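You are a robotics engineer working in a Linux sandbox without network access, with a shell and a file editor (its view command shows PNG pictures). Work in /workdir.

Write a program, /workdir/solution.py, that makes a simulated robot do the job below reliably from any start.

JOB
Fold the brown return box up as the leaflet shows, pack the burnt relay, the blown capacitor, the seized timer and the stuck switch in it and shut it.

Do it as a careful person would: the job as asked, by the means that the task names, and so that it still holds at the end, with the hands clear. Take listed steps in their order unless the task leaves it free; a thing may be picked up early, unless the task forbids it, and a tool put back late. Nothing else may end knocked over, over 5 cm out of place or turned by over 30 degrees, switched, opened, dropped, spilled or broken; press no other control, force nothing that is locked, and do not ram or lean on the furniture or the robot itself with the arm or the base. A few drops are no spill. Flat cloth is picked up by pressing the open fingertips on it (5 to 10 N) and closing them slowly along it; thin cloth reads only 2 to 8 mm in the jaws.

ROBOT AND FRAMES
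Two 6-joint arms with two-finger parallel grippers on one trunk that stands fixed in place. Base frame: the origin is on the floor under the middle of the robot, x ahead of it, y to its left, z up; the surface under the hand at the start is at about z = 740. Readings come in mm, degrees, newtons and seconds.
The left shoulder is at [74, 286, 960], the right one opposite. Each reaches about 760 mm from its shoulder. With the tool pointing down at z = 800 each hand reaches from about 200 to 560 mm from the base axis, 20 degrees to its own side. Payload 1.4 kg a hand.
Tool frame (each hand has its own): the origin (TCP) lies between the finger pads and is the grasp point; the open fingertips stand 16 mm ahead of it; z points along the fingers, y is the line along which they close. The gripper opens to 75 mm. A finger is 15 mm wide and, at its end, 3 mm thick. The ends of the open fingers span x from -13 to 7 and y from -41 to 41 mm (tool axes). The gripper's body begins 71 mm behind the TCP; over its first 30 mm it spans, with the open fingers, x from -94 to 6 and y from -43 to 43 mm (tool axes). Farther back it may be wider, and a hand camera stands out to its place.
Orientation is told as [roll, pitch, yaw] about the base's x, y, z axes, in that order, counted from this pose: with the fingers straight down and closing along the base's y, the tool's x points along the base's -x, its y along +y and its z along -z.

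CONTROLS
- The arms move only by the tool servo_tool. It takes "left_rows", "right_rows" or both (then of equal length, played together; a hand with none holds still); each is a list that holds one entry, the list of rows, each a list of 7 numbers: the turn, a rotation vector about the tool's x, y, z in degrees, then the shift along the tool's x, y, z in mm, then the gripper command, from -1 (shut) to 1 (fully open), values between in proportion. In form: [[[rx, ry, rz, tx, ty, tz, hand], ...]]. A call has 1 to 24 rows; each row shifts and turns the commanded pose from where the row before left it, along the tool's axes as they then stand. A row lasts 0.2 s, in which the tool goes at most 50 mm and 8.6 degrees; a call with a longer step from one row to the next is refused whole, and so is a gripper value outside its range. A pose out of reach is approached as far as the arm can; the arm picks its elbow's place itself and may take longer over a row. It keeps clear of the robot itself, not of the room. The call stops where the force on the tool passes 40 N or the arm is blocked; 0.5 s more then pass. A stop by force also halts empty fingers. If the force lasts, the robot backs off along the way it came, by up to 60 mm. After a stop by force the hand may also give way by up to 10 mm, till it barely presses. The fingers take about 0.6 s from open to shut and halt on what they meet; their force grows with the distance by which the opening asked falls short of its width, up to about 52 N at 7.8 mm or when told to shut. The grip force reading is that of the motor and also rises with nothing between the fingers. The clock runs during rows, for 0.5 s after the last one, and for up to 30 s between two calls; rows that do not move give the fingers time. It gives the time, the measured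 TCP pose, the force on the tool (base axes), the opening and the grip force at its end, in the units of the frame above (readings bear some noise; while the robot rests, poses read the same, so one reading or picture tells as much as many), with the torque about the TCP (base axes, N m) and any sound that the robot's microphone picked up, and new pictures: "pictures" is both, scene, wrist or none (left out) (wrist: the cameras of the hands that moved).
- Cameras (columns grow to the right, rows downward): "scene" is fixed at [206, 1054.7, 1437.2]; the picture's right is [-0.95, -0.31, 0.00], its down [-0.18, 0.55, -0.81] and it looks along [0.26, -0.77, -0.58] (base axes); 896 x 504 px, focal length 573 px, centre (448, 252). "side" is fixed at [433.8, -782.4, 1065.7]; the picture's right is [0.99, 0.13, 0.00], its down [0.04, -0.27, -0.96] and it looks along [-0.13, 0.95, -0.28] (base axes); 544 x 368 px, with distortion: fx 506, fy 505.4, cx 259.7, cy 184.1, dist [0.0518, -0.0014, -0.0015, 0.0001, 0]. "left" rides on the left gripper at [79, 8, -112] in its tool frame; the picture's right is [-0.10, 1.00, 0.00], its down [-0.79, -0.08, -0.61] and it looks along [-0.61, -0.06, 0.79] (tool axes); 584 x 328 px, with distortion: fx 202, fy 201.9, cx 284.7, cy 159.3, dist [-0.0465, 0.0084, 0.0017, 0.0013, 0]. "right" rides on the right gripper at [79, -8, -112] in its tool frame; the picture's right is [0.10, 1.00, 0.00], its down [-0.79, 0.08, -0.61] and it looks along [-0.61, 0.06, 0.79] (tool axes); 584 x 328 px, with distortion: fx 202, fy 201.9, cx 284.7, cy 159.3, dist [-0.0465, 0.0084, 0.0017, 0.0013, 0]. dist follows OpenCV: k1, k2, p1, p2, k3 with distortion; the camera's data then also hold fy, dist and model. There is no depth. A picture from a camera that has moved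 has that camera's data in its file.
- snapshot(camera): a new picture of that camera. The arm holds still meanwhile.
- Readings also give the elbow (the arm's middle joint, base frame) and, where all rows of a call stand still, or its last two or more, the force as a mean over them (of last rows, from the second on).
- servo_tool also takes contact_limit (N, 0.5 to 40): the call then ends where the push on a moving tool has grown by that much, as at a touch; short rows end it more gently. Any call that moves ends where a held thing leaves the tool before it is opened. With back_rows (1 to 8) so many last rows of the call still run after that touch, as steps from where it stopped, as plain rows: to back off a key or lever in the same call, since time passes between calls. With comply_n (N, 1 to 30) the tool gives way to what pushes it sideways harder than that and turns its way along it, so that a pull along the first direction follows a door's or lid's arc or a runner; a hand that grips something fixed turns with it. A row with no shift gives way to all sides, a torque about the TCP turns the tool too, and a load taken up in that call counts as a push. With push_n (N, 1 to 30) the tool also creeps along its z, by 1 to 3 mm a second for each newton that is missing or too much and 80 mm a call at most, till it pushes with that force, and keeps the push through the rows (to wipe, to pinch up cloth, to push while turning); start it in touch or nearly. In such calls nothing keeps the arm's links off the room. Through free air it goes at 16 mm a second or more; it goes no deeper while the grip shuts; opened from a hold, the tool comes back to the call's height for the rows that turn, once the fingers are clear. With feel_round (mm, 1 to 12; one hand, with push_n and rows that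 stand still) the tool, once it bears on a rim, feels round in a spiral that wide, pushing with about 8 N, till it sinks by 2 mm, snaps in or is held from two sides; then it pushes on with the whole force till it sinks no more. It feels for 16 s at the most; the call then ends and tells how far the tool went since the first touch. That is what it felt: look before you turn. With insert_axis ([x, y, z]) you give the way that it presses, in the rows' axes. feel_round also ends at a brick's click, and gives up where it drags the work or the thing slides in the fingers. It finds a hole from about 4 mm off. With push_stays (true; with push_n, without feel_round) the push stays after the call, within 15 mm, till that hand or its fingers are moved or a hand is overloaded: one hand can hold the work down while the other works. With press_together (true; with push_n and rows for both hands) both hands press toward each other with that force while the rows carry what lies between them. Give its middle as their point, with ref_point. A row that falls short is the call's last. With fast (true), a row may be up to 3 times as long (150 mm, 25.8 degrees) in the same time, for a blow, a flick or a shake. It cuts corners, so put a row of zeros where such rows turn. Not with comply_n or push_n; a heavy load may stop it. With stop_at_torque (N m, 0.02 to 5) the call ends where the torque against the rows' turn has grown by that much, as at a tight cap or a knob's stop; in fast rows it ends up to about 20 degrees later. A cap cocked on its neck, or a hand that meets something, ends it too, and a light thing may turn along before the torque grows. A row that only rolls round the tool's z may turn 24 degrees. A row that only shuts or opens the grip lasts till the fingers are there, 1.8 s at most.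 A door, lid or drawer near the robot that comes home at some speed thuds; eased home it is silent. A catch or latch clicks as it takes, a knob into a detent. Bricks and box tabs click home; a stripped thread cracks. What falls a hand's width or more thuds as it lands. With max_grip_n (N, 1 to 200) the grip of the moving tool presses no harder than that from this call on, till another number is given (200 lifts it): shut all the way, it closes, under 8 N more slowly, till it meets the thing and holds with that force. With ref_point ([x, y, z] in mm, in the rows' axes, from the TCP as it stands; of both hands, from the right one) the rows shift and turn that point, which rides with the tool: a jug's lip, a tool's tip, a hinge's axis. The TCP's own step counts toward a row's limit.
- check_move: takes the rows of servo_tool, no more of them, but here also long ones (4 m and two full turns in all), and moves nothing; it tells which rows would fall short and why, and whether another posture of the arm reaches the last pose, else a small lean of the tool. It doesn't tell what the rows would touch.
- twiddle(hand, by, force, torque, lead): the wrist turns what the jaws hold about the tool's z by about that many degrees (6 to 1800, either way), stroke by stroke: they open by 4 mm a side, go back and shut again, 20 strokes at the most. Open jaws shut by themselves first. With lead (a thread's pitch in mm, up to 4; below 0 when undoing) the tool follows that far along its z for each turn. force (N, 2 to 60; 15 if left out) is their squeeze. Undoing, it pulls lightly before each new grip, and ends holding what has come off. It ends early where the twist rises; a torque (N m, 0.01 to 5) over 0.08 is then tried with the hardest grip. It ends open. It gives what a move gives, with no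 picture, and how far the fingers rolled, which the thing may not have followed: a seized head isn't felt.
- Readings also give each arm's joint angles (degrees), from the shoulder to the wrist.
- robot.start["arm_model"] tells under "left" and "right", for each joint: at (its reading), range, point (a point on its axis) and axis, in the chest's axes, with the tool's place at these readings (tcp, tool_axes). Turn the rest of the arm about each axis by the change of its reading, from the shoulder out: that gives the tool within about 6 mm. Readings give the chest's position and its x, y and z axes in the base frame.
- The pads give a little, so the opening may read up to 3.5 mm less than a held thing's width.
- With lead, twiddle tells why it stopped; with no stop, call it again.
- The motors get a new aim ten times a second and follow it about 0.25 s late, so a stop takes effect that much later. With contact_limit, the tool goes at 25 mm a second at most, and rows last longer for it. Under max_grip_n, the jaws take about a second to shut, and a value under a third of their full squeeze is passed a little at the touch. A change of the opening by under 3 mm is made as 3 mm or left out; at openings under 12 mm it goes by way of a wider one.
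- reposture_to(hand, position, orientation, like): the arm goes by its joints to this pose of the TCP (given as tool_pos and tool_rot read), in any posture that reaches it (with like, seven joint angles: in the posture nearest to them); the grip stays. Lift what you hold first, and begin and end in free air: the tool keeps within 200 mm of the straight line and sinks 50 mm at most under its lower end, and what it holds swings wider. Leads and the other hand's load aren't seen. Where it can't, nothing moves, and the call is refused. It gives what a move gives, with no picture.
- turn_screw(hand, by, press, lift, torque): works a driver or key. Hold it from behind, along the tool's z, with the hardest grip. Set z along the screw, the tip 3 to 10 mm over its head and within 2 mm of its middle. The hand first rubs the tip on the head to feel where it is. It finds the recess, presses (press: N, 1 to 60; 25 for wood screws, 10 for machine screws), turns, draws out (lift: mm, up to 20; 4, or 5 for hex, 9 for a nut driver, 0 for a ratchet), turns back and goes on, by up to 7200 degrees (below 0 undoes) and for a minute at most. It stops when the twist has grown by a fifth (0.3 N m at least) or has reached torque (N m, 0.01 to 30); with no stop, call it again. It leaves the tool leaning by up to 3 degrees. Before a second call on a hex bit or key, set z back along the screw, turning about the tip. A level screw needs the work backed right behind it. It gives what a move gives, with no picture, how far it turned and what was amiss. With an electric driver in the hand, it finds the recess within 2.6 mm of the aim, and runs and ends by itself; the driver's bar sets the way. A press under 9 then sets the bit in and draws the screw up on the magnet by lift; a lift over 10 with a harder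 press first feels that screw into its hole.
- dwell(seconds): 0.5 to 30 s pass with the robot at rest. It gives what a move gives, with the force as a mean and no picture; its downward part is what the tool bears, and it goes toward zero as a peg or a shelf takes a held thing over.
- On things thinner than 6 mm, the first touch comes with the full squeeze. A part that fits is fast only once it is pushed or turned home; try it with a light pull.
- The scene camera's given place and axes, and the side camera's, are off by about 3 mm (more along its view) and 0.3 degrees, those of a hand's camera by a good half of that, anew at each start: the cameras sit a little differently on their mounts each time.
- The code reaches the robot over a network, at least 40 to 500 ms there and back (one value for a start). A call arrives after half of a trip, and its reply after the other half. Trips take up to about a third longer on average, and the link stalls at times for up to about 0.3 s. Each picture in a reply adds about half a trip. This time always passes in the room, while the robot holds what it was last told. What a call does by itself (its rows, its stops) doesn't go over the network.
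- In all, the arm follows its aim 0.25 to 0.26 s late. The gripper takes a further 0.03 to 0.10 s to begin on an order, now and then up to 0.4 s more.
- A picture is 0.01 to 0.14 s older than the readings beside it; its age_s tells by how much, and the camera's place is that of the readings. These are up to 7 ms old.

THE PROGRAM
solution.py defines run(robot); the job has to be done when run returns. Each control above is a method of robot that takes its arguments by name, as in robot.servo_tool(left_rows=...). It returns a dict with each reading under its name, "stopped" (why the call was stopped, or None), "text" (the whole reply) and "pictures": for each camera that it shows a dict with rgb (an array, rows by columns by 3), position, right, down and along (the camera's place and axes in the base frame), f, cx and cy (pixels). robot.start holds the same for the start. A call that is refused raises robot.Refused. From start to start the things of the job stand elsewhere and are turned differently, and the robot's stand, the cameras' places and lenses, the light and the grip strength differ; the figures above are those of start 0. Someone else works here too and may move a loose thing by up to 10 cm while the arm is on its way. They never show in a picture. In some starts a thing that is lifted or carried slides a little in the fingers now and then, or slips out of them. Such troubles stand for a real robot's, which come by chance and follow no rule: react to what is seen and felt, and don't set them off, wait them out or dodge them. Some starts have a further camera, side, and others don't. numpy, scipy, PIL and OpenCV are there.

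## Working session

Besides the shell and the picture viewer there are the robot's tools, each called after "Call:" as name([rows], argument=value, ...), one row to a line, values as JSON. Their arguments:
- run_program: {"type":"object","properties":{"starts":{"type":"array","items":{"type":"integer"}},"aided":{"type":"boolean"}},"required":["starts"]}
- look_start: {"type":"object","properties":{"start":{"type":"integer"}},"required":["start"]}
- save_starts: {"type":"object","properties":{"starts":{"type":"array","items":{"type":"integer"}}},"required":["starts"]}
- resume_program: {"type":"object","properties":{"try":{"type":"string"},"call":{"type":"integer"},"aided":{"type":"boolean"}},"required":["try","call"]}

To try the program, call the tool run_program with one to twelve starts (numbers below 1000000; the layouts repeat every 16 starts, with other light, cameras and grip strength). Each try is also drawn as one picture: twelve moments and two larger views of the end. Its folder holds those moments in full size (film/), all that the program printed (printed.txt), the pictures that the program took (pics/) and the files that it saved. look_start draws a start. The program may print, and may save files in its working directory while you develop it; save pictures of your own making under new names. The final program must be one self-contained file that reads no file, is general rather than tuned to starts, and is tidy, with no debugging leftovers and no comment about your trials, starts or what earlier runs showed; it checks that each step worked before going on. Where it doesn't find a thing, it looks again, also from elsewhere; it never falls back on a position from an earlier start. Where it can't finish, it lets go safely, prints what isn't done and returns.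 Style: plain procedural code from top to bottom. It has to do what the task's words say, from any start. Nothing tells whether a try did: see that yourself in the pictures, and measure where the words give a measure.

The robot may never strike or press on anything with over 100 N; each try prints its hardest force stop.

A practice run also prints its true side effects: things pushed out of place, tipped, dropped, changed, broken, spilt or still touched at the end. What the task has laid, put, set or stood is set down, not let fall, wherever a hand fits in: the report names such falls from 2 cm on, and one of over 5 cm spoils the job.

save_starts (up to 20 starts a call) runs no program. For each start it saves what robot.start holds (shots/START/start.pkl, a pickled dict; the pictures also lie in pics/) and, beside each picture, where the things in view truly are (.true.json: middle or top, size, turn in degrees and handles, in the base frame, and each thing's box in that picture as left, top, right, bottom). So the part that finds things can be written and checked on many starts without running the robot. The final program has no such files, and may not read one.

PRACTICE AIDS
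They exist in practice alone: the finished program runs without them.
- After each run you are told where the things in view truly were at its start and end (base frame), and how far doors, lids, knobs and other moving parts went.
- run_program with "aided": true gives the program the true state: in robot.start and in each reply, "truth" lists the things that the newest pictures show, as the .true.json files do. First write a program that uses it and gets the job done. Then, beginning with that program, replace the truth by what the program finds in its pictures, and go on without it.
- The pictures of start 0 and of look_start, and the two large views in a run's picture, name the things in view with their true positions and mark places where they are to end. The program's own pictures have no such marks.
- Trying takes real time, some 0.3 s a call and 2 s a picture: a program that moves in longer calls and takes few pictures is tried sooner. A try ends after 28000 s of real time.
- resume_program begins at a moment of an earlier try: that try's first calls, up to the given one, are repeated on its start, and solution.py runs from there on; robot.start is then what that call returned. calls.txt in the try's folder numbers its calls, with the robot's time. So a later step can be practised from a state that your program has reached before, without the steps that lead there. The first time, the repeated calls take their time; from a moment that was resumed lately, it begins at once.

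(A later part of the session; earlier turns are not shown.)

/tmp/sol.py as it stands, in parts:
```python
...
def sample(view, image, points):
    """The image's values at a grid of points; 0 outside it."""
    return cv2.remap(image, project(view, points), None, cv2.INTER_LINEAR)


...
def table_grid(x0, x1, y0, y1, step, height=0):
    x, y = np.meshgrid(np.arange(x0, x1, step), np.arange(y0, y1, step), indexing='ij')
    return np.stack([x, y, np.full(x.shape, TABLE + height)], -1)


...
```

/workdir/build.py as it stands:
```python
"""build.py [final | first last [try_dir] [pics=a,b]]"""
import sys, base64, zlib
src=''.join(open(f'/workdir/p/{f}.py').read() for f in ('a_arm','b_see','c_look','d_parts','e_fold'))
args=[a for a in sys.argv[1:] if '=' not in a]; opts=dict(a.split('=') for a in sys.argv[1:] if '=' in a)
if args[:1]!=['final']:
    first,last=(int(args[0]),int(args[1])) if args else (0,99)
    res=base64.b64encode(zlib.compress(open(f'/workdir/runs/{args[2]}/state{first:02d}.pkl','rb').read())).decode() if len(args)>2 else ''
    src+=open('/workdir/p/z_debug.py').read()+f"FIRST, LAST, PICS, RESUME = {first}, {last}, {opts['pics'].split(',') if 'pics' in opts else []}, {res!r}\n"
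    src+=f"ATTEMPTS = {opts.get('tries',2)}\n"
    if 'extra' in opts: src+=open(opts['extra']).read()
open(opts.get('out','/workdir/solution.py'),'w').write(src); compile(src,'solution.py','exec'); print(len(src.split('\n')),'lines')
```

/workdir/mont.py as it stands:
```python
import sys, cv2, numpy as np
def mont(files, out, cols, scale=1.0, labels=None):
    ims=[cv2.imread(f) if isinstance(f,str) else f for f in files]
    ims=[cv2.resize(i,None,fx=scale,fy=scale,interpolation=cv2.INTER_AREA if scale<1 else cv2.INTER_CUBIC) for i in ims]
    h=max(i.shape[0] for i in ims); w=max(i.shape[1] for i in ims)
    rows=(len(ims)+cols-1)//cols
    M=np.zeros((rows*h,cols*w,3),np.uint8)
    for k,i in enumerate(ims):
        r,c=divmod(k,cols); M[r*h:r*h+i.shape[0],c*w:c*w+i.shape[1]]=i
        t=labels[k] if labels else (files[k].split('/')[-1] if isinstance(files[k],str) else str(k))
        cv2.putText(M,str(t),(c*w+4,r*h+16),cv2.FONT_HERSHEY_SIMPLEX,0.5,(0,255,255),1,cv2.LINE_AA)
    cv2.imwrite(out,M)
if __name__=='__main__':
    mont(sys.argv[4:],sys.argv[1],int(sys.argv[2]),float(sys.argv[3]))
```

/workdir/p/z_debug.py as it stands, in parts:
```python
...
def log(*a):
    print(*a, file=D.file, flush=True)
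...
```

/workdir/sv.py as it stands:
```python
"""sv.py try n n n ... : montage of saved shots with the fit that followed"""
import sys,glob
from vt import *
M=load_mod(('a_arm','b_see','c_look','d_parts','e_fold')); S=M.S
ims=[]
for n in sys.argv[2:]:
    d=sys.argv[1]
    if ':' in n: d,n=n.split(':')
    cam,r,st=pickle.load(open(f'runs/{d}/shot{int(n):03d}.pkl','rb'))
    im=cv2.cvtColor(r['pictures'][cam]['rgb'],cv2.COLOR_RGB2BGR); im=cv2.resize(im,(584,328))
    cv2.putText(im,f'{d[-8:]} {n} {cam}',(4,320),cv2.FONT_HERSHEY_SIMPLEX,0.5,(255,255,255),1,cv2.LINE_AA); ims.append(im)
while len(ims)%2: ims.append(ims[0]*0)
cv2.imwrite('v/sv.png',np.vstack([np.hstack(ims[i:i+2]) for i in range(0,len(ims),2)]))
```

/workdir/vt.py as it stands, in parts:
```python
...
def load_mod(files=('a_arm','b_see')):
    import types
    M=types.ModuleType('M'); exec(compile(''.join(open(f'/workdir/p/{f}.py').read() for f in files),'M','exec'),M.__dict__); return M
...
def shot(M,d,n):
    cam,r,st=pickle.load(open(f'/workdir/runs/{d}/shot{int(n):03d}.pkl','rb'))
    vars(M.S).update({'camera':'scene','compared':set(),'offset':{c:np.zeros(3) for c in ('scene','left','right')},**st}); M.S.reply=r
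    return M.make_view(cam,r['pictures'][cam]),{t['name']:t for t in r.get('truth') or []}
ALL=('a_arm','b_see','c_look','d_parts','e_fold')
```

```bash
cd /workdir && cat > lg <<'EOF'
#!/bin/bash
# lg try from to : compact log
awk -v a=$2 -v b=$3 '/^[0-9]+ /{n=$1} n>=a && n<=b' runs/$1/log.txt | sed -E 's/^([0-9]+) [0-9]+\/[0-9]+ /\1 /; s/ cpu [0-9.]+//; s/^ +/  /; s/  +TRUE/ TRUE/; s/^([0-9]+) +/\1 /; s/\(the readings are from.*//; s/[a-z_]+>([a-z_]+) /\1 /' | cut -c1-${4:-190}
EOF
chmod +x lg; ./lg 050_start104 58 103; echo; ./lg 050_start111 78 125
```

```text
58 look right TRUE  box(365,11,742,6 t0)
  FIT  box(361,20,746,6) err(2,0,4) off(-5,23,5) good 0.92 of 123 
59 push_blank r7 R(-2,-53,-1) e(-2,-0,17) F(1,-1,8) o0 
60 push_blank r7 R(34,-22,-1) e(-9,-3,8) F(-1,-2,2) o0 
61 push_blank r5 R(29,-29,85) e(2,1,-4) F(1,0,-1) o0 
62 push_blank scene TRUE  box(385,-6,742,9 t0)
  LOCATE scene True  box(379,-24,740,9) err(-0,-0,0) off(0,0,0)
  PUSH [-140.    65.     1.     0.    16.     6.4   -2.3   20. ] -> [382.1 -13.5   6.5]
63 go r20 R(393,-219,186) e(3,3,1) F(1,1,1) o0 
64 go r13 L(-172,63,66) e(-2,-2,2) F(-2,-2,0) o0 
65 look left TRUE  box(385,-6,742,9 t0)
  FIT  box(390,-8,740,11) err(-1,2,4) off(11,16,0) good 0.88 of 79 
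66 push_blank r7 L(-167,69,-1) e(2,1,11) F(-0,-1,7) o0 
67 push_blank r9 L(-113,87,-0) e(-9,-1,5) F(-1,-0,4) o0 
68 push_blank r4 L(-121,80,84) e(0,-2,-6) F(-1,-3,-1) o0 
69 push_blank scene TRUE  box(390,-34,742,5 t0)
  LOCATE scene True  box(390,-50,740,5) err(-0,-0,-0) off(0,0,0)
  PUSH [140.   40.   -1.    0.  -14.1  -5.7  -2.9  20. ] -> [393.7 -16.7   2.4]
70 go r18 L(-472,-138,189) e(-3,5,-1) F(-1,2,1) o0 
71 go r15 R(170,38,71) e(0,-2,1) F(-0,-2,1) o0 
72 look right TRUE  box(390,-34,742,5 t0)
  FIT  box(389,-31,744,5) err(0,-1,3) off(-3,21,5) good 0.89 of 91 
73 push_blank r7 R(168,43,-4) e(-2,1,12) F(-1,-2,7) o0 
74 push_blank r9 R(118,24,-4) e(7,17,10) F(0,-0,1) o0 
75 push_blank r5 R(126,28,82) e(-0,-2,-4) F(-0,-2,-2) o0 
76 push_blank scene TRUE  box(384,-7,742,2 t0)
  LOCATE scene True  box(375,-27,740,0) err(-0,-0,0) off(0,0,0)
===== 1 raise the left side after call 76
77 go_both r18 L(-116,22,49) e(-0,2,1) F(0,-0,1) o0 R(119,2,63) e(-1,2,3) F(-0,0,0) o70 
78 look left TRUE  box(384,-7,742,2 t0)
  FIT  box(386,-9,743,2) err(-1,5,4) off(11,17,2) good 0.98 of 90 
79 pin r11 L(-119,18,0) e(29,23,52) F(-3,-1,20) o0 
80 look right TRUE  box(384,-7,742,2 t0)
  FIT  box(384,-4,743,2) err(1,-1,3) off(3,21,4) good 0.89 of 93 
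81 tilt_by_edge r5 R(123,-12,7) e(-1,1,5) F(-0,0,0) o70 
82 tilt_by_edge r6 R(103,-9,7) e(24,-6,-2) F(5,-0,3) o71 
83 tilt_by_edge r4 R(98,-9,39) e(34,-10,-12) F(5,-2,-2) o71 
84 tilt_by_edge r10 R(-6,-3,138) e(2,-1,-1) F(-5,3,-0) o70 
85 tilt_by_edge r9 R(120,-9,105) e(1,-1,-4) F(-1,2,-0) o70 
86 unpin r8 L(-113,22,99) e(-2,-2,-4) F(0,0,-1) o0 
87 look left TRUE  box(384,-8,742,2 t0)
  FIT  box(389,-7,744,3) err(-1,5,3) off(10,18,3) good 0.90 of 113 [14, 4, [('left side', 0, 36)]]
##### Trouble when trying to raise the left side: the left side did not bend.
88 go r18 L(-434,-148,186) e(2,3,0) F(-1,1,1) o0 
89 go r15 R(401,-196,184) e(-1,1,-2) F(-1,0,-1) o49 
90 find_again scene TRUE  box(384,-8,742,2 t0)
  LOCATE scene True LS=-2 box(376,-28,740,1) err(-0,-0,0) off(0,0,0)
91 go_both r18 L(-116,21,51) e(-0,1,3) F(1,1,0) o0 R(122,2,63) e(2,2,3) F(0,-0,0) o70 
92 look left TRUE  box(384,-8,742,2 t0)
  FIT LS=-2 box(386,-9,745,2) err(-1,5,4) off(10,19,4) good 0.95 of 92 
93 pin r11 L(-117,15,-2) e(30,20,50) F(-1,-1,19) o0 
94 look right TRUE  box(384,-8,741,2 t0)
  FIT  box(384,-4,743,2) err(1,-1,4) off(6,23,3) good 0.88 of 97 
95 tilt_by_edge r5 R(122,-9,6) e(-0,1,5) F(0,1,4) o70 
96 tilt_by_edge r5 R(104,-6,7) e(25,-4,-1) F(4,-1,3) o71 
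97 tilt_by_edge r4 R(100,-6,38) e(35,-9,-12) F(6,-3,-1) o71 
98 tilt_by_edge r10 R(37,-11,148) e(45,-10,8) F(2,1,4) o71 
99 tilt_by_edge r9 R(60,4,61) e(-0,1,-1) F(-2,2,-1) o70 
100 tilt_by_edge r5 R(122,-8,105) e(2,-2,-4) F(0,1,-1) o70 
101 unpin r8 L(-111,21,102) e(-0,-2,-3) F(0,0,-1) o0 
102 look left TRUE LS=10 box(384,-9,742,2 t0)
  FIT LS=9 box(388,-8,744,2) err(-1,5,4) off(10,18,4) good 0.92 of 111 [14, 4, [('left side', 0, 36)]]
##### Trouble when trying to raise the left side: the left side did not bend.
103 go r18 L(-434,-152,185) e(1,5,-1) F(-1,2,1) o0 

78 push_blank scene TRUE  box(387,-1,742,4 t0)
  LOCATE scene True  box(387,-16,740,4) err(0,0,0) off(0,0,0)
===== 1 raise the left side after call 78
79 go_both r17 L(-118,21,45) e(-2,1,-3) F(-1,-0,2) o0 R(123,0,63) e(3,0,3) F(1,1,2) o70 
80 look left TRUE  box(387,-1,742,4 t0)
  FIT  box(387,-3,742,4) err(1,-4,-5) off(5,13,2) good 0.98 of 100 
81 pin r11 L(-118,19,-5) e(29,24,45) F(-2,1,20) o0 
82 look right TRUE  box(387,-1,741,4 t0)
  FIT  box(388,3,738,4) err(1,-0,-0) off(7,19,-1) good 0.82 of 97 
83 tilt_by_edge r5 R(122,-2,11) e(0,3,10) F(1,-3,4) o70 
84 tilt_by_edge r5 R(105,-2,13) e(26,-2,0) F(7,-2,3) o71 
85 tilt_by_edge r4 R(100,-2,44) e(35,-6,-11) F(6,1,-1) o71 
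86 tilt_by_edge r10 R(-7,-0,143) e(-1,-0,-1) F(-3,3,1) o70 
87 tilt_by_edge r9 R(121,-4,110) e(-0,-2,-4) F(1,-3,-0) o70 
88 unpin r8 L(-110,17,97) e(-0,-1,-9) F(1,1,-1) o0 
89 look left TRUE LS=8 box(388,-3,742,4 t0)
  FIT LS=7 box(384,-7,741,5) err(1,-4,-5) off(4,11,1) good 0.92 of 104 [14, 4, [('left side', 0, 36)]]
##### Trouble when trying to raise the left side: the left side did not bend.
90 go r18 L(-438,-129,188) e(1,5,-2) F(1,-0,1) o0 
91 go r16 R(396,-202,190) e(-3,0,0) F(-1,-1,-1) o52 
92 find_again scene TRUE LS=8 box(388,-3,742,4 t0)
  LOCATE scene True LS=5 box(388,-18,740,4) err(-0,0,-0) off(0,0,0)
93 go_both r18 L(-120,21,46) e(-4,1,-2) F(-0,1,-0) o0 R(120,4,61) e(-0,4,1) F(0,-2,0) o70 
94 look left TRUE LS=8 box(388,-3,742,4 t0)
  FIT LS=5 box(385,-7,741,5) err(1,-4,-5) off(1,11,1) good 0.97 of 99 
95 pin r11 L(-114,17,-4) e(32,22,46) F(-1,-1,20) o0 
96 look right TRUE LS=3 box(388,-3,746,4 t3)
  FIT LS=4 box(392,4,744,5) err(-1,-0,0) off(7,21,1) good 0.79 of 96 
97 tilt_by_edge r5 R(123,-8,6) e(-1,1,5) F(0,3,1) o70 
98 tilt_by_edge r6 R(104,-5,7) e(26,-4,0) F(6,-1,1) o71 
99 tilt_by_edge r4 R(99,-5,41) e(34,-9,-9) F(8,-3,2) o71 
100 tilt_by_edge r10 R(32,-3,149) e(39,-3,10) F(3,2,3) o71 
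101 tilt_by_edge r9 R(94,-6,58) e(33,-10,-3) F(5,2,1) o71 
102 tilt_by_edge r5 R(123,-5,105) e(2,-3,-3) F(0,0,-1) o70 
103 unpin r8 L(-105,9,94) e(0,-4,-7) F(-0,0,-2) o0 
104 look left TRUE LS=16 box(388,-3,741,5 t0)
  FIT LS=14 box(384,-6,740,5) err(0,-5,-5) off(0,11,0) good 0.95 of 100 [14, 4, [('left side', 0, 36)]]
105 go_both r4 L(-169,3,62) e(-1,3,-5) F(1,0,0) o0 R(41,0,66) e(1,0,3) F(-0,3,-0) o52 
106 look right TRUE LS=16 box(388,-3,741,5 t0)
  FIT LS=14 box(393,3,742,5) err(0,0,-1) off(8,20,2) good 0.91 of 57 
107 pin r13 R(43,-1,-1) e(-35,30,59) F(2,1,19) o0 
108 look left TRUE LS=16 box(388,-1,741,5 t0)
  FIT LS=13 box(387,0,740,5) err(1,-5,-5) off(1,14,-0) good 0.91 of 91 
109 get_under r7 L(-167,-4,-4) e(2,1,7) F(-2,1,4) o0 
110 get_under r4 L(-132,1,-3) e(-3,1,0) F(-2,-1,2) o0 
111 sweep r3 L(-117,0,20) e(-12,-1,-18) F(-3,1,-3) o0 
112 sweep r3 L(-100,0,25) e(-24,-3,-16) F(-6,-1,1) o0 
113 sweep r2 L(-94,-2,13) e(-25,-2,-11) F(-6,-1,2) o0 
114 sweep r2 L(-92,-3,8) e(-27,-2,-11) F(-5,0,2) o0 
115 sweep r2 L(-91,-4,4) e(-28,-1,-11) F(-7,-2,1) o0 
116 sweep r2 L(-90,-4,1) e(-30,-1,-12) F(-8,-2,3) o0 
117 sweep r2 L(-90,-5,-1) e(-27,-0,-8) F(-8,0,4) o0 
118 sweep r2 L(-90,-5,-1) e(-25,0,-6) F(-8,0,6) o0 
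119 sweep r2 L(-89,-5,-1) e(-26,1,-3) F(-9,1,7) o0 
120 sweep r2 L(-89,-5,-1) e(-27,2,-1) F(-10,1,8) o0 
121 sweep r8 L(-95,-5,-5) e(42,24,50) F(-1,-2,24) o0 
122 sweep r14 L(-120,-2,98) e(-3,-2,-7) F(0,-0,-1) o0 
123 look left TRUE LS=46 box(388,-1,741,5 t0)
  FIT LS=77 LFe=-8 box(383,29,742,5) err(-3,-3,-6) off(1,14,1) good 0.85 of 135 [8, 1.5, [('left side', 10, 106), ('left front ear', -60, 10), ('left back ear', -60, 10)]]
124 unpin r8 R(67,4,100) e(0,-4,-4) F(0,-0,-1) o0 
##### Trouble when trying to raise the left side: the left side does not stand.
125 go r18 L(-405,-131,186) e(-1,4,-2) F(-0,1,-1) o0 
```

```bash
cd /workdir && ./lg 050_start111 1 62 400 | grep -v "TRUE  box" | sed -E 's/TRUE rel.*(cap\([^)]*\)).*/\1/' | cut -c1-130 | tail -42; echo; ./lg 050_start101 36 173 400 | grep -E "PARTS|SPOTS|PUSH|LOCATE|FIT|scene TRUE|####|!!" | sed -E 's/TRUE (rel[^)]*\)).*/\1/; s/push_blank //; s/err\(-?0,-?0,-?0\) off\(0,0,0\)//' | cut -c1-130 | head -64
```

```text
24 go r19 L(165,90,97) e(-1,-3,2) F(-0,-0,1) o75 
  PARTS rel(698,34,143,3) | cap(693,48,750,150,0)
26 go r14 L(239,200,58) e(-2,-0,2) F(1,1,1) o0 
  PARTS cap(699,31,143,3) | cap(693,48,750,150,0)
28 draw_into_reach r10 L(245,201,28) e(14,22,50) F(0,0,6) o0 
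29 draw_into_reach r12 L(257,95,28) e(20,35,50) F(2,5,5) o0 
30 draw_into_reach r6 L(254,96,85) e(-3,2,-3) F(-0,-0,-1) o0 
31 go r24 L(-238,-148,185) e(1,2,-2) F(-1,1,0) o0 
32 go r2 L(-240,-187,188) e(-1,2,-2) F(-0,3,1) o0 
33 go r21 R(273,41,95) e(1,-2,0) F(1,-2,-1) o75 
  PARTS rel(598,24,146,5) | cap(597,13,750,150,0)
35 go r6 R(225,104,51) e(-0,-1,3) F(-1,5,0) o75 
  PARTS cap(601,22,145,8) | cap(597,13,750,150,0)
37 take_part r7 R(226,109,8) e(-2,0,9) F(1,-4,3) o69 
38 grip r1 R(224,110,8) e(-4,2,9) F(0,-2,1) o50 
39 take_part r3 R(227,106,39) e(-1,-2,-8) F(-0,3,-1) o50 
40 go r12 R(564,-11,52) e(-7,8,19) F(-2,-1,-1) o27  
  !! ['stopped in row 11 (right hand): the held thing left the tool; the commanded pose is now the measured one']
41 put_down r9 R(570,-16,4) e(-1,3,8) F(-1,-3,4) o0 
42 release r5 R(570,-19,59) e(-1,-3,-4) F(-0,-0,-1) o16 
43 go r12 R(397,54,99) e(-0,-0,4) F(-0,-1,0) o75 
  PARTS tim(591,-152,-165,15) rel(614,-256,360,8) | cap(627,-217,757,72,90)
45 go r2 R(399,61,50) e(-1,2,4) F(-1,6,0) o75 
  PARTS tim(590,-154,-164,14) | cap(627,-217,757,72,90)
47 take_part r7 R(401,58,3) e(-2,2,6) F(1,1,2) o72 
48 grip r1 R(399,59,3) e(-3,3,6) F(-1,-1,1) o44 
49 take_part r3 R(399,52,38) e(-2,-7,-8) F(-1,1,-2) o44 
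50 go r7 R(497,-7,30) e(-2,-1,2) F(0,3,-1) o44 
51 put_down r6 R(500,-5,2) e(-1,0,10) F(0,-1,5) o44 
52 release r5 R(498,-8,58) e(-2,-3,-4) F(0,1,0) o60 
  LOCATE scene True  box(451,227,739,12) err(-0,0,-0) off(0,0,0)
  PUSH [  60.     0.     0.     0.   217.6 -112.6    0.   245. ] -> [388.  -10.   12.4]
54 go r19 R(581,-368,191) e(1,2,1) F(-0,2,0) o43 
55 go r16 L(58,-2,67) e(-2,-2,-4) F(-2,-2,0) o0 
  FIT  box(456,240,741,10) err(1,-1,-4) off(5,13,0) good 0.89 of 101 
57 push_blank r7 L(62,4,2) e(0,2,15) F(-1,-2,6) o0 
58 push_blank r22 L(281,-110,6) e(-4,18,14) F(-3,0,4) o0 
59 push_blank r5 L(273,-108,85) e(1,-2,-11) F(0,0,-1) o0 
  LOCATE scene True  box(404,73,740,14) err(0,0,0) off(0,0,0)
  PUSH [ 60.    0.    0.    0.   41.1 -18.3   0.   45. ] -> [401.   41.3  13.5]
61 go r3 L(63,2,65) e(3,2,-5) F(-0,1,-0) o0 
  FIT  box(408,85,743,12) err(1,-1,-5) off(5,13,2) good 0.95 of 132 

36 clear_table scene TRUE  box(414,271,741,143 t0)
  LOCATE scene True  box(414,280,740,144) 
  PUSH [-112.  -137.     0.     1.   -11.1   27.5  -13.6   80. ] -> [376.2 278.9 130.2]
  FIT  box(418,265,738,143) err(-2,-0,-2) off(4,-14,-1) good 0.96 of 72 
43 scene TRUE  box(374,294,742,131 t0)
  LOCATE scene True  box(374,303,741,131) 
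  PUSH [108.  268.   -0.3  -0.9   1.2 -42.8 -12.4  80. ] -> [391.6 246.4 119. ]
  FIT  box(374,301,742,131) err(-2,-1,-2) off(4,-14,1) good 0.99 of 64 
50 scene TRUE  box(384,252,742,125 t0)
  LOCATE scene True  box(384,261,741,125) 
  PUSH [108.  268.   -0.3  -0.9   1.9 -69.5 -20.1 130. ] -> [397.9 175.2 105. ]
  FIT  box(386,258,742,125) err(-2,-0,-2) off(4,-14,1) good 0.99 of 65 
56 scene TRUE  box(390,205,742,117 t0)
  LOCATE scene True  box(390,214,741,118) 
  PUSH [ 140.  -105.    -1.     0.   -39.8  -16.1  -23.   130. ] -> [334.7 166.4  94.7]
  FIT  box(394,202,740,117) err(-1,1,-3) off(4,-14,1) good 0.95 of 39 
62 scene TRUE  box(318,188,742,101 t0)
  LOCATE scene True  box(319,196,740,102) 
  PUSH [ 45.  324.    0.   -1.   21.1 -52.2 -19.9 130. ] -> [323.  130.2  81.9]
  FIT  box(322,193,743,102) err(-1,-0,-2) off(4,-14,2) good 0.97 of 61 
68 scene TRUE  box(319,135,742,91 t0)
  LOCATE scene True  box(320,143,740,91) 
  PUSH [ 45.  324.    0.   -1.   13.  -32.1 -12.2  80. ] -> [319.5  97.3  78.7]
  FIT  box(324,137,743,91) err(-2,0,-2) off(4,-14,3) good 0.98 of 61 
74 scene TRUE  box(312,93,742,83 t0)
  LOCATE scene True  box(313,101,740,83) 
  PUSH [  0.  205.    0.    0.   41.1 -18.3   0.   45. ] -> [355.2  63.9  82.8]
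  FIT  box(314,89,740,83) err(-3,-0,-3) off(4,-14,2) good 0.94 of 101 
80 scene TRUE  box(330,81,742,78 t0)
  LOCATE scene True  box(330,90,740,78) 
  PUSH [-108.   268.     0.3   -0.9   68.6  -75.1  -14.8  130. ] -> [358.3 -12.3  63.5]
  FIT  box(333,81,742,78) err(-2,-0,-3) off(4,-14,2) good 0.95 of 94 
86 scene TRUE  box(352,-8,742,66 t0)
  LOCATE scene True  box(354,1,740,66) 
  PUSH [-128.   200.     1.     0.    40.7    0.   -14.    80. ] -> [378.7 -25.8  52.3]
  FIT  box(354,-11,740,67) err(-3,1,-3) off(4,-14,1) good 0.96 of 140 
92 scene TRUE  box(384,-28,742,57 t0)
  LOCATE scene True  box(386,-19,740,57) 
  PUSH [ 140.  -105.    -1.     0.   -42.5   17.2  -12.3   80. ] -> [357.3  16.1  44.6]
  FIT  box(385,-26,743,58) err(0,-4,2) off(-1,-7,2) good 0.96 of 105 
99 scene TRUE  box(341,9,742,44 t0)
  LOCATE scene True  box(343,17,740,45) 
  PUSH [-128.   240.     1.     0.    40.1   16.2  -23.2  130. ] -> [362.8   7.6  21.4]
  FIT  box(346,5,739,45) err(-3,-0,-3) off(3,-13,0) good 0.92 of 98 
106 scene TRUE  box(373,-17,742,26 t0)
  LOCATE scene True  box(375,-8,740,26) 
  PUSH [140.  -55.   -1.    0.  -44.4   0.  -13.6  80. ] -> [358.7  35.4  12.1]
  FIT  box(375,-9,742,27) err(0,-5,2) off(-1,-4,2) good 0.85 of 116 
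113 scene TRUE  box(356,41,742,16 t0)
  LOCATE scene True  box(359,50,740,16) 
  PUSH [-128.   200.     1.     0.    22.9    0.    -7.9   45. ] -> [360.7  31.8   8.4]
  FIT  box(360,38,739,16) err(-3,-0,-3) off(2,-12,-0) good 0.91 of 102 
120 scene TRUE  box(362,22,742,8 t0)
  LOCATE scene True  box(364,31,740,9) 
  PUSH [ 140.  -105.    -1.     0.    -7.9    0.    -3.4   20. ] -> [364.5  29.8   5.2]
  FIT  box(362,35,741,9) err(2,-4,3) off(-1,0,2) good 0.92 of 94 
127 scene TRUE  box(361,35,742,6 t0)
  LOCATE scene True  box(363,44,740,6) 
  PUSH [-140.    40.     1.     0.    19.2    0.     1.2   20. ] -> [364.1  23.9   7.6]
  FIT  box(365,32,741,6) err(-3,1,-3) off(2,-12,0) good 0.90 of 69 
134 scene TRUE  box(362,15,742,6 t0)
  LOCATE scene True  box(364,23,740,7) 
  PUSH [ 140.  -105.    -1.     0.   -10.6    4.3   -3.1   20. ] -> [369.3  25.3   3.6]
  FIT  box(363,28,741,7) err(2,-4,3) off(-1,3,1) good 0.94 of 92 
```

```bash
cd /workdir && ./lg 050_start101 136 173 150 | grep -v "^[0-9]* \(go\|push_blank\) r" | head -40; python3 sv.py 050_start111 44 46 050_start101:$(grep -E "^[0-9]+ +.*find_again (left|right|scene)" runs/050_start101/log.txt | tail -3 | head -1 | cut -d' ' -f1) 050_start101:$(grep -E "^[0-9]+ +.*find_again (left|right|scene)" runs/050_start101/log.txt | tail -2 | head -1| cut -d' ' -f1)
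```

```text
137 look right TRUE  box(362,15,742,6 t0)
  FIT  box(363,28,741,7) err(2,-4,3) off(-1,3,1) good 0.94 of 92 
141 push_blank scene TRUE  box(363,22,742,5 t0)
  LOCATE scene True  box(365,31,740,6) err(0,0,-0) off(0,0,0)
##### Trouble when trying to clear the table: the blank would not go into place.
143 find_again scene TRUE  box(363,22,742,5 t0)
  LOCATE scene True  box(365,31,740,6) err(-0,-0,0) off(0,0,0)
  LOCATE scene True  box(415,280,740,144) err(-0,-0,-0) off(0,0,0)
  SPOTS (355,72) (310,2) (336,-145) (535,-118) (212,-353) (543,-340) (698,-339) | TRUE rel(537,-138,750,-152,0) cap(626,-263,750,-4,0) tim(535,-264,75
145 inspect right TRUE  box(363,22,742,5 t0)
  PARTS | TRUE rel(537,-138,750,-152,0) cap(626,-263,750,-4,0) tim(535,-264,751,176,0) swi(590,-335,750,-178,0)
147 inspect right TRUE  box(363,22,742,5 t0)
  PARTS | TRUE rel(537,-138,750,-152,0) cap(626,-263,750,-4,0) tim(535,-264,751,176,0) swi(590,-335,750,-178,0)
149 inspect right TRUE  box(363,22,742,5 t0)
  PARTS | TRUE rel(537,-138,750,-152,0) cap(626,-263,750,-4,0) tim(535,-264,751,176,0) swi(590,-335,750,-178,0)
151 inspect right TRUE  box(363,22,742,5 t0)
  PARTS rel(555,-125,-150,7) tim(556,-256,179,11) | TRUE rel(537,-138,750,-152,0) cap(626,-263,750,-4,0) tim(535,-264,751,176,0) swi(590,-335,750,-178
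152 clear_table scene TRUE  box(363,22,742,5 t0)
  LOCATE scene False  box(415,280,740,144) err(-0,-0,-0) off(0,0,0)
154 find_again scene TRUE  box(363,22,742,5 t0)
  LOCATE scene False  box(415,280,740,144) err(-0,-0,-0) off(0,0,0)
156 find_again left TRUE  box(363,22,742,5 t0)
  LOCATE left False  box(417,267,740,144) err(-0,-0,-0) off(2,-12,0)
158 find_again right TRUE  box(363,22,742,5 t0)
  LOCATE right True  box(507,69,746,196) err(3,6,-4) off(-1,3,1)
  PUSH [-128.   200.     1.     0.    50.4   20.4  -24.   130. ] -> [484.6  90.8 172.5]
161 look right TRUE  box(363,22,742,5 t0)
162 look scene TRUE  box(363,22,742,5 t0)
  LOCATE scene True  box(489,41,740,182) err(0,0,-0) off(0,0,0)
  FIT  box(488,43,741,182) err(0,0,-0) off(-1,3,1) good 0.16 of 113 
166 push_blank scene TRUE  box(368,121,742,-15 t0)
  LOCATE scene False  box(473,67,740,158) err(0,0,-0) off(0,0,0)
168 find_again scene TRUE  box(368,121,742,-15 t0)
  LOCATE scene False  box(473,67,740,158) err(0,0,-0) off(0,0,0)
170 find_again left TRUE  box(368,121,742,-15 t0)
  LOCATE left False  box(476,54,740,158) err(0,0,-0) off(2,-12,0)
172 find_again right TRUE  box(368,121,742,-15 t0)
  LOCATE right False  box(472,70,741,158) err(0,0,-0) off(-1,3,1)
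##### Trouble when trying to clear the table: the box is not to be seen.
```

View /workdir/v/sv.png

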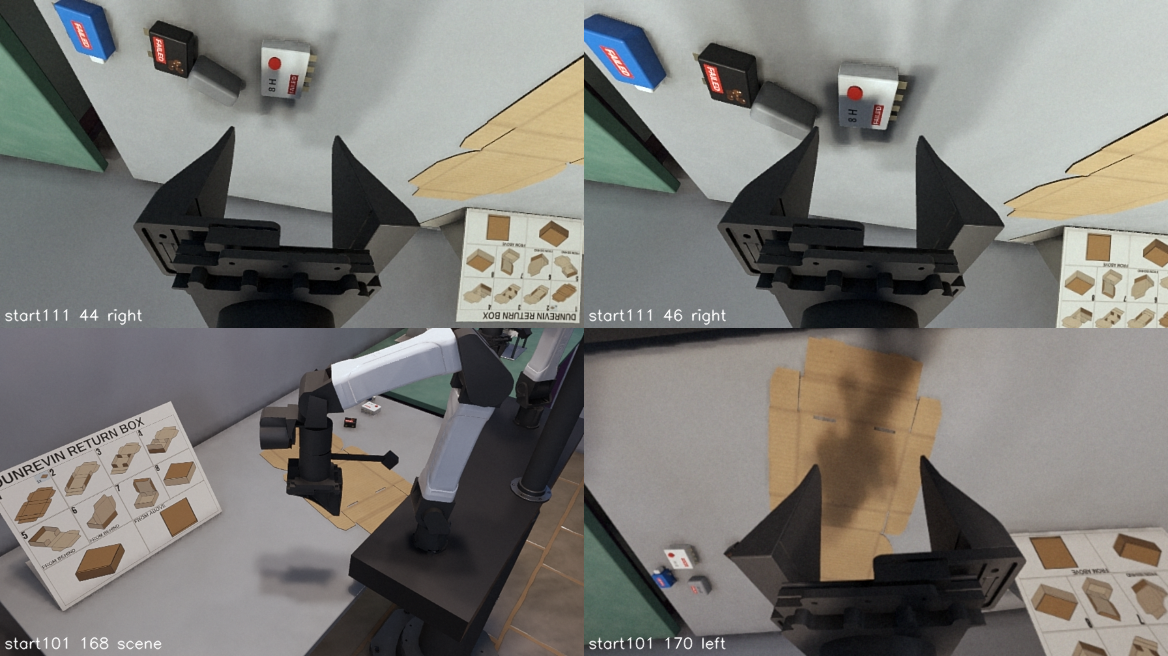

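```bash
cd /workdir && cat > t11.py <<'EOF'
from vt import *
M=load_mod(ALL); S=M.S
def sharp(view,place,far=110):
    grid=M.table_grid(place[0]-far,place[0]+far,place[1]-far,place[1]+far,1,12)
    light=M.sample(view,view.light,grid)
    fine,coarse=(np.hypot(*np.gradient(cv2.GaussianBlur(light,(0,0),s))) for s in (1.2,4))
    free=cv2.erode(M.sample(view,view.free,grid),np.ones((13,13)))>0.99
    return M.sample(view,view.rgb,grid)[...,::-1],(fine-1.2*coarse)*free
ims=[]
for d,n,c in (('050_start111',44,(610,-200)),('050_start111',34,(600,10)),('049_start101',41,(600,-290)),('049_start101',16,(320,-150)),('049_start104',19,(400,-130)),('050_start101',145,(350,-60))):
    v,T=shot(M,d,n); a,e=sharp(v,c)
    ims+= [a,cv2.applyColorMap(np.clip(e*4000,0,255).astype(np.uint8),cv2.COLORMAP_JET)]
mont(ims,'v/a.png',6,1,['']*12)
EOF
python3 t11.py
```

```text
(no output)
```

View /workdir/v/a.png

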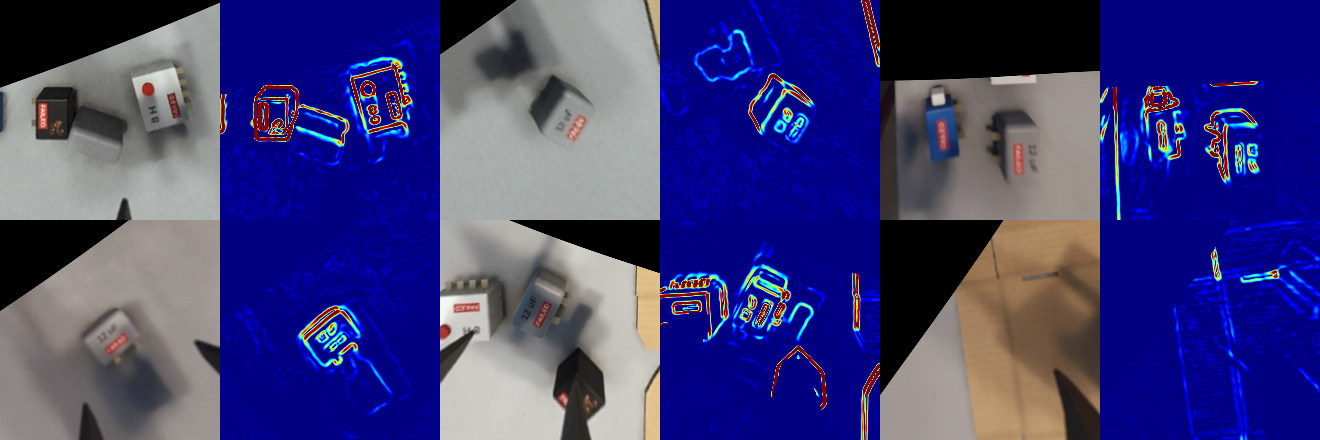

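```bash
cd /workdir; wc p/*.py build.py mock2.py; cat p/a_arm.py
```

```text
  322  1857 12335 p/a_arm.py
  235  1784 12505 p/b_see.py
  248  1499 11005 p/c_look.py
  313  2309 16064 p/d_parts.py
  587  3757 25353 p/e_fold.py
  110   684  5702 p/z_debug.py
   11    73   908 build.py
   64   287  4212 mock2.py
 1890 12250 88084 total
"""Folds the return box as its leaflet shows, packs the four failed parts and shuts it.

Lengths are in mm, angles in degrees, forces in N. Points of the box are told as (u, v, z):
u across it to the right, v from the middle of its floor toward the lid, z up from the table.
"""
from itertools import product
from types import SimpleNamespace

import cv2
import numpy as np
from scipy.spatial.transform import Rotation

TABLE = 740.0
UP = np.array([0.0, 0.0, 1.0])
HANDS = ('left', 'right')
SIGN = {'left': -1, 'right': 1}
OTHER = {'left': 'right', 'right': 'left'}
DOWN = np.diag([-1.0, 1.0, -1.0])       # tool axes with the fingers straight down
TIP = np.array([0.0, 0.0, 16.0])        # the shut fingertips, in tool axes
STIFFNESS = np.array([80, 80, 80, 10, 10, 10.0])        # of the joints, N m per radian
LIMITS = np.array([[-148, 173], [-88, 118], [2, 175], [-88, 88], [2, 178], [-118, 118.0]])
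EASY = LIMITS + np.array([[6, -6], [6, -6], [40, -8], [4, -4], [6, -6], [5, -5]])

BULK = np.array([(x, y * side, z) for side in (-1, 1) for x, y, z in (      # corners of a hand and its camera
    (96, 29, -99), (110, 29, -117), (76, 29, -143), (-96, 45, -71), (6, 45, -71), (6, 45, -130), (-80, 45, -130))])

S = SimpleNamespace()       # all that the program knows at the moment


class Trouble(Exception):
    """A step that could not be done."""


# ---------------------------------------------------------------- geometry

def unit(v):
    v = np.asarray(v, float)
    return v / np.linalg.norm(v, axis=-1, keepdims=True)


def cos(a):
    return np.cos(np.radians(a))


def sin(a):
    return np.sin(np.radians(a))


def heading(v):
    return np.degrees(np.arctan2(v[1], v[0]))


def way(a):
    return np.array([cos(a), sin(a), 0.0])


def wrap(a, period=360):
    return (a + period / 2) % period - period / 2


def apart(place, others):
    """How far a place is from the nearest of some others, as seen from above."""
    return min([np.linalg.norm((place - other)[:2]) for other in others] + [999])


def turn(axis, a):
    return Rotation.from_rotvec(unit(axis) * np.radians(a)).as_matrix()


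def upright(yaw=0, lean=0, toward=(1, 0, 0)):
    """Tool axes with the fingers down and turned by yaw, their tips then swung toward a side."""
    return turn(np.cross(toward, UP), lean) @ turn(UP, yaw) @ DOWN


def shoulder(hand):
    return np.array([60.0, -300.0 * SIGN[hand], TABLE])


def across(hand, place, line, lean=0, toward=None):
    """Tool axes with the jaws closing along a line, the tips swung against it by lean."""
    facing = heading(place - shoulder(hand))
    yaw = facing + wrap(heading(line) - 90 - facing, 180)
    return upright(yaw, lean, -line if toward is None else toward)


# ---------------------------------------------------------------- the arms

def arm_pose(hand, q):
    """TCP, tool axes, and a point and the axis of each joint, at the joint angles q."""
    s = SIGN[hand]
    points = np.array([[60, 0, 919], [80, 0, 960], [80, 0, 1224], [325, 0, 1284], [365, 0, 1210],
                       [325, 0, 1174.7], [280.8, 0, 1043.7]]) - [0, 300 * s, 0]
    axes = np.array([[0, 0, s], [0, 1, 0], [0, 1, 0], [0, 1, 0], [-s, 0, 0], [0, 0, -s]], float)
    turns = Rotation.from_rotvec(axes * np.radians(q - [0, 0, 90, 90, 90, 0])[:, None]).as_matrix()
    R, t, at, along = np.eye(3), np.zeros(3), [], []
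    for point, axis, T in zip(points, axes, turns):
        at.append(R @ point + t)
        along.append(R @ axis)
        R, t = R @ T, t + R @ (point - T @ point)
    return R @ points[6] + t, R @ DOWN, np.array(at), np.array(along)


def joints(hand):
    return np.array(S.reply[hand + '_joint angles'], float)[[0, 1, 3, 4, 5, 6]]


def converge(hand, tcp, R, q):
    """Joint angles near q for a pose, and by how much they miss it."""
    q = np.array(q, float)
    for _ in range(40):
        p, Q, at, along = arm_pose(hand, q)
        miss = np.r_[tcp - p, 200 * Rotation.from_matrix(R @ Q.T).as_rotvec()]
        if np.linalg.norm(miss) < 0.05:
            break
        J = np.vstack([np.cross(along, p - at).T, 200 * along.T])
        step = np.degrees(np.linalg.solve(J.T @ J + 50 * np.eye(6), J.T @ miss))
        q = np.clip(q + step * min(1, 20 / np.abs(step).max()), *LIMITS.T)
    return q, np.linalg.norm(miss)


def posture(hand, place, R, ref=TIP):
    """Joint angles that put the tool's point ref at a place, and by how much they miss it."""
    facing = heading(place - shoulder(hand))
    roll = np.clip(wrap(facing - heading(R[:, 1]) + 90) * SIGN[hand], -110, 110)
    return converge(hand, place - R @ ref, R, [facing * SIGN[hand], 20, 90, 70, 90, roll])


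def reaches(hand, place, R, ref=TIP):
    """Whether the arm takes a pose with ease, its hand clear of the table and of the robot's cross beam."""
    x, _, z = (place + (BULK - ref) @ R.T).T
    if z.min() < TABLE + 8 or np.any((x < 143) & (z < TABLE + 180)):
        return False
    q, miss = posture(hand, np.asarray(place, float), R, ref)
    return miss < 0.5 and np.all(q > EASY[:, 0]) and np.all(q < EASY[:, 1])


def swing_to_reach(hand, axis, poses, ref=TIP, most=40):
    """The least turn about an axis that lets the arm reach all the poses."""
    for a in sorted(range(-most, most + 1, 5), key=abs):
        T = turn(axis, a)
        if all(reaches(hand, place, T @ R, ref) for place, R in poses):
            return T
    raise Trouble('the %s hand cannot reach its work' % hand)


def read_pose(hand):
    R = Rotation.from_euler('xyz', S.reply[hand + '_tool_rot'], degrees=True).as_matrix() @ DOWN
    return np.array(S.reply[hand + '_tool_pos'], float), R


def tip(hand, ref=TIP):
    p, R = read_pose(hand)
    return p + R @ ref


def aim(hand, ref=TIP):
    p, R = S.command[hand]
    return p + R @ ref


def force(hand):
    return np.array(S.reply[hand + '_force'], float)


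def opening(hand):
    return S.reply[hand + '_opening']


def pad(R, side, gap):
    """The end of the finger that lies toward a side, in tool axes, with the jaws open by gap."""
    return TIP + [0, np.sign(R[:, 1] @ side) * gap / 2, 0]


def to(place, R=None, gap=None, rows=0):
    """A waypoint; what is None stays as it is."""
    return place, R, gap, rows


def pressing(hand, place, R, F, ref=TIP, gap=None, rows=0):
    """The waypoint that makes the soft arm press with the force F while it rests at a place."""
    q, _ = posture(hand, place, R, ref)
    p0, Q0, at, along = arm_pose(hand, q)
    p, Q, _, _ = arm_pose(hand, q + np.degrees(np.cross(along, place - at) @ F / 1000 / STIFFNESS))
    return to(place + p + Q @ ref - p0 - Q0 @ ref, Q @ Q0.T @ R, gap, rows)


def spread(hand, path, ref, step, swing):
    """Poses of the TCP and openings, one for each row, along the waypoints of the point ref."""
    (p, R), gap = S.command[hand], S.gap[hand]
    poses = []
    for place, Q, new_gap, rows in path:
        start = p + R @ ref
        place = start if place is None else np.asarray(place, float)
        new_gap = gap if new_gap is None else new_gap
        twist = Rotation.from_matrix(R.T @ (R if Q is None else Q)).as_rotvec()
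        far, angle = np.linalg.norm(place - start), np.degrees(np.linalg.norm(twist))
        n = int(max(rows - 1, far / step - 0.01, angle / swing, (far + angle) / 48, 0)) + 1
        for k in np.arange(1, n + 1) / n:
            Rk = R @ Rotation.from_rotvec(twist * k).as_matrix()
            poses.append((start + (place - start) * k - Rk @ ref, Rk, gap + (new_gap - gap) * k))
        p, R, gap = poses[-1]
    return poses


def play(plans, **options):
    """Sends the poses of one hand or both as rows. Tells whether they all ran."""
    total = max(map(len, plans.values()))
    for first in range(0, total, 24):
        rows = {}
        for hand, poses in plans.items():
            rows[hand + '_rows'] = [[]]
            for k in range(first, min(first + 24, total)):
                (p, R), (q, Q, gap) = S.command[hand], poses[min(k, len(poses) - 1)]
                twist = np.degrees(Rotation.from_matrix(R.T @ Q).as_rotvec())
                row = [*twist, *(R.T @ (q - p)), np.clip(gap / 37.5 - 1, -1, 1)]
                rows[hand + '_rows'][0].append([float(x) for x in row])
                S.command[hand], S.gap[hand] = (q, Q), gap
        S.reply = S.robot.servo_tool(**rows, **options)
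        S.clicks += S.reply['text'].count('click')
        if S.reply['stopped'] or 'out of reach' in S.reply['text']:
            S.command.update({hand: read_pose(hand) for hand in plans})
            return False
    return True


def move(hand, path, ref=TIP, step=25, swing=8, **options):
    return play({hand: spread(hand, path, ref, step, swing)}, **options)


def lifted(hand, place, R, ref, clear):
    """A place raised to a clear height, and drawn in as far as the arm needs there; and the joint angles."""
    place = place + UP * max(0, TABLE + clear - place[2])
    for _ in range(8):
        q, miss = posture(hand, place, R, ref)
        if miss < 1 and q[2] > 30:
            break
        place = place + 15 * unit((shoulder(hand) - place) * [1, 1, 0])
    return place, q, miss


def route(hand, place, R, gap=None, ref=TIP, clear=100):
    """Waypoints up to a clear height, over by the joints, and down to a place."""
    start, Q = aim(hand, ref), S.command[hand][1]
    if np.linalg.norm((start - place)[:2]) < 30 and np.trace(Q.T @ R) > 2.8:
        return [to(place, R, gap)]
    a, qa, miss = lifted(hand, start, Q, ref, clear)
    if miss > 2:
        a, qa = start, joints(hand)
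    b, qb, miss = lifted(hand, place, R, ref, clear)
    if miss > 2:
        raise Trouble('the %s hand cannot reach its work' % hand)
    path = [to(a)] if a[2] > start[2] + 1 else []
    n = int(np.abs(qb - qa).max() / 7) + 1
    for k in range(1, n):
        p, Q, _, _ = arm_pose(hand, qa + (qb - qa) * k / n)
        p = p + Q @ ref
        path.append(to([p[0], p[1], np.clip(p[2], min(a[2], b[2]), max(a[2], b[2]) + 30)], Q))
    return path + [to(b, R, gap)] + ([to(place)] if np.linalg.norm(b - place) > 1 else [])


def go(hand, place, R, gap=None, ref=TIP, clear=100):
    """Takes a hand through free air to a place."""
    for _ in range(2):
        move(hand, route(hand, place, R, gap, ref, clear), ref, step=40, swing=8.4)
        if np.linalg.norm(tip(hand, ref) - place) < 25:
            return
    raise Trouble('the %s hand was stopped on its way' % hand)


def go_both(left, right, clear=100):
    """Takes both hands through free air, each to its (place, axes, opening)."""
    goals = dict(zip(HANDS, (left, right)))
    play({hand: spread(hand, route(hand, *goal, clear=clear), TIP, 40, 8.4) for hand, goal in goals.items()})
    for hand, goal in goals.items():
        if np.linalg.norm(tip(hand) - goal[0]) > 25:
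            go(hand, *goal, clear=clear)


def lag(hand, ref=TIP):
    """How far the command is ahead of where the hand has got to."""
    return aim(hand, ref) - tip(hand, ref)


def settle(hand, place, ref=TIP):
    """Makes up for what a hand in free air falls short of a place."""
    if np.linalg.norm(place - tip(hand, ref)) > 2.5:
        move(hand, [to(place + lag(hand, ref))], ref, step=15)


def grip(hand, newtons):
    move(hand, [to(None, gap=0)], max_grip_n=newtons)
    return opening(hand)


def release(hand, gap, away):
    """Opens the jaws where the hand is and draws it away."""
    move(hand, [to(None, gap=gap), to(tip(hand) + away)], step=20)


def resting(hand):
    """A place, axes and opening that keep a hand out of the way and out of the pictures."""
    return np.array([215.0, -420.0 * SIGN[hand], TABLE + 190]), upright(-35 * SIGN[hand]), 0


def rest(hand):
    if np.linalg.norm(tip(hand) - resting(hand)[0]) > 40:
        go(hand, *resting(hand), clear=150)


def pin(hand, place, R, push=14, shove=0):
    """Holds the card down with the shut fingers, which stand over the place."""
    ahead = lag(hand) * [1, 1, 0]
    S.pinned[hand] = place, R
    if not move(hand, [to(place + ahead + 15 * UP), to(place + ahead - 3 * UP),
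                       pressing(hand, place + ahead, R, shove - push * UP)], step=12):
        raise Trouble('the %s hand could not hold the card down' % hand)


def unpin(hand):
    if hand in S.pinned:
        place, R = S.pinned.pop(hand)
        move(hand, [to(tip(hand) - 5 * UP, R), to(place + 100 * UP)])
```

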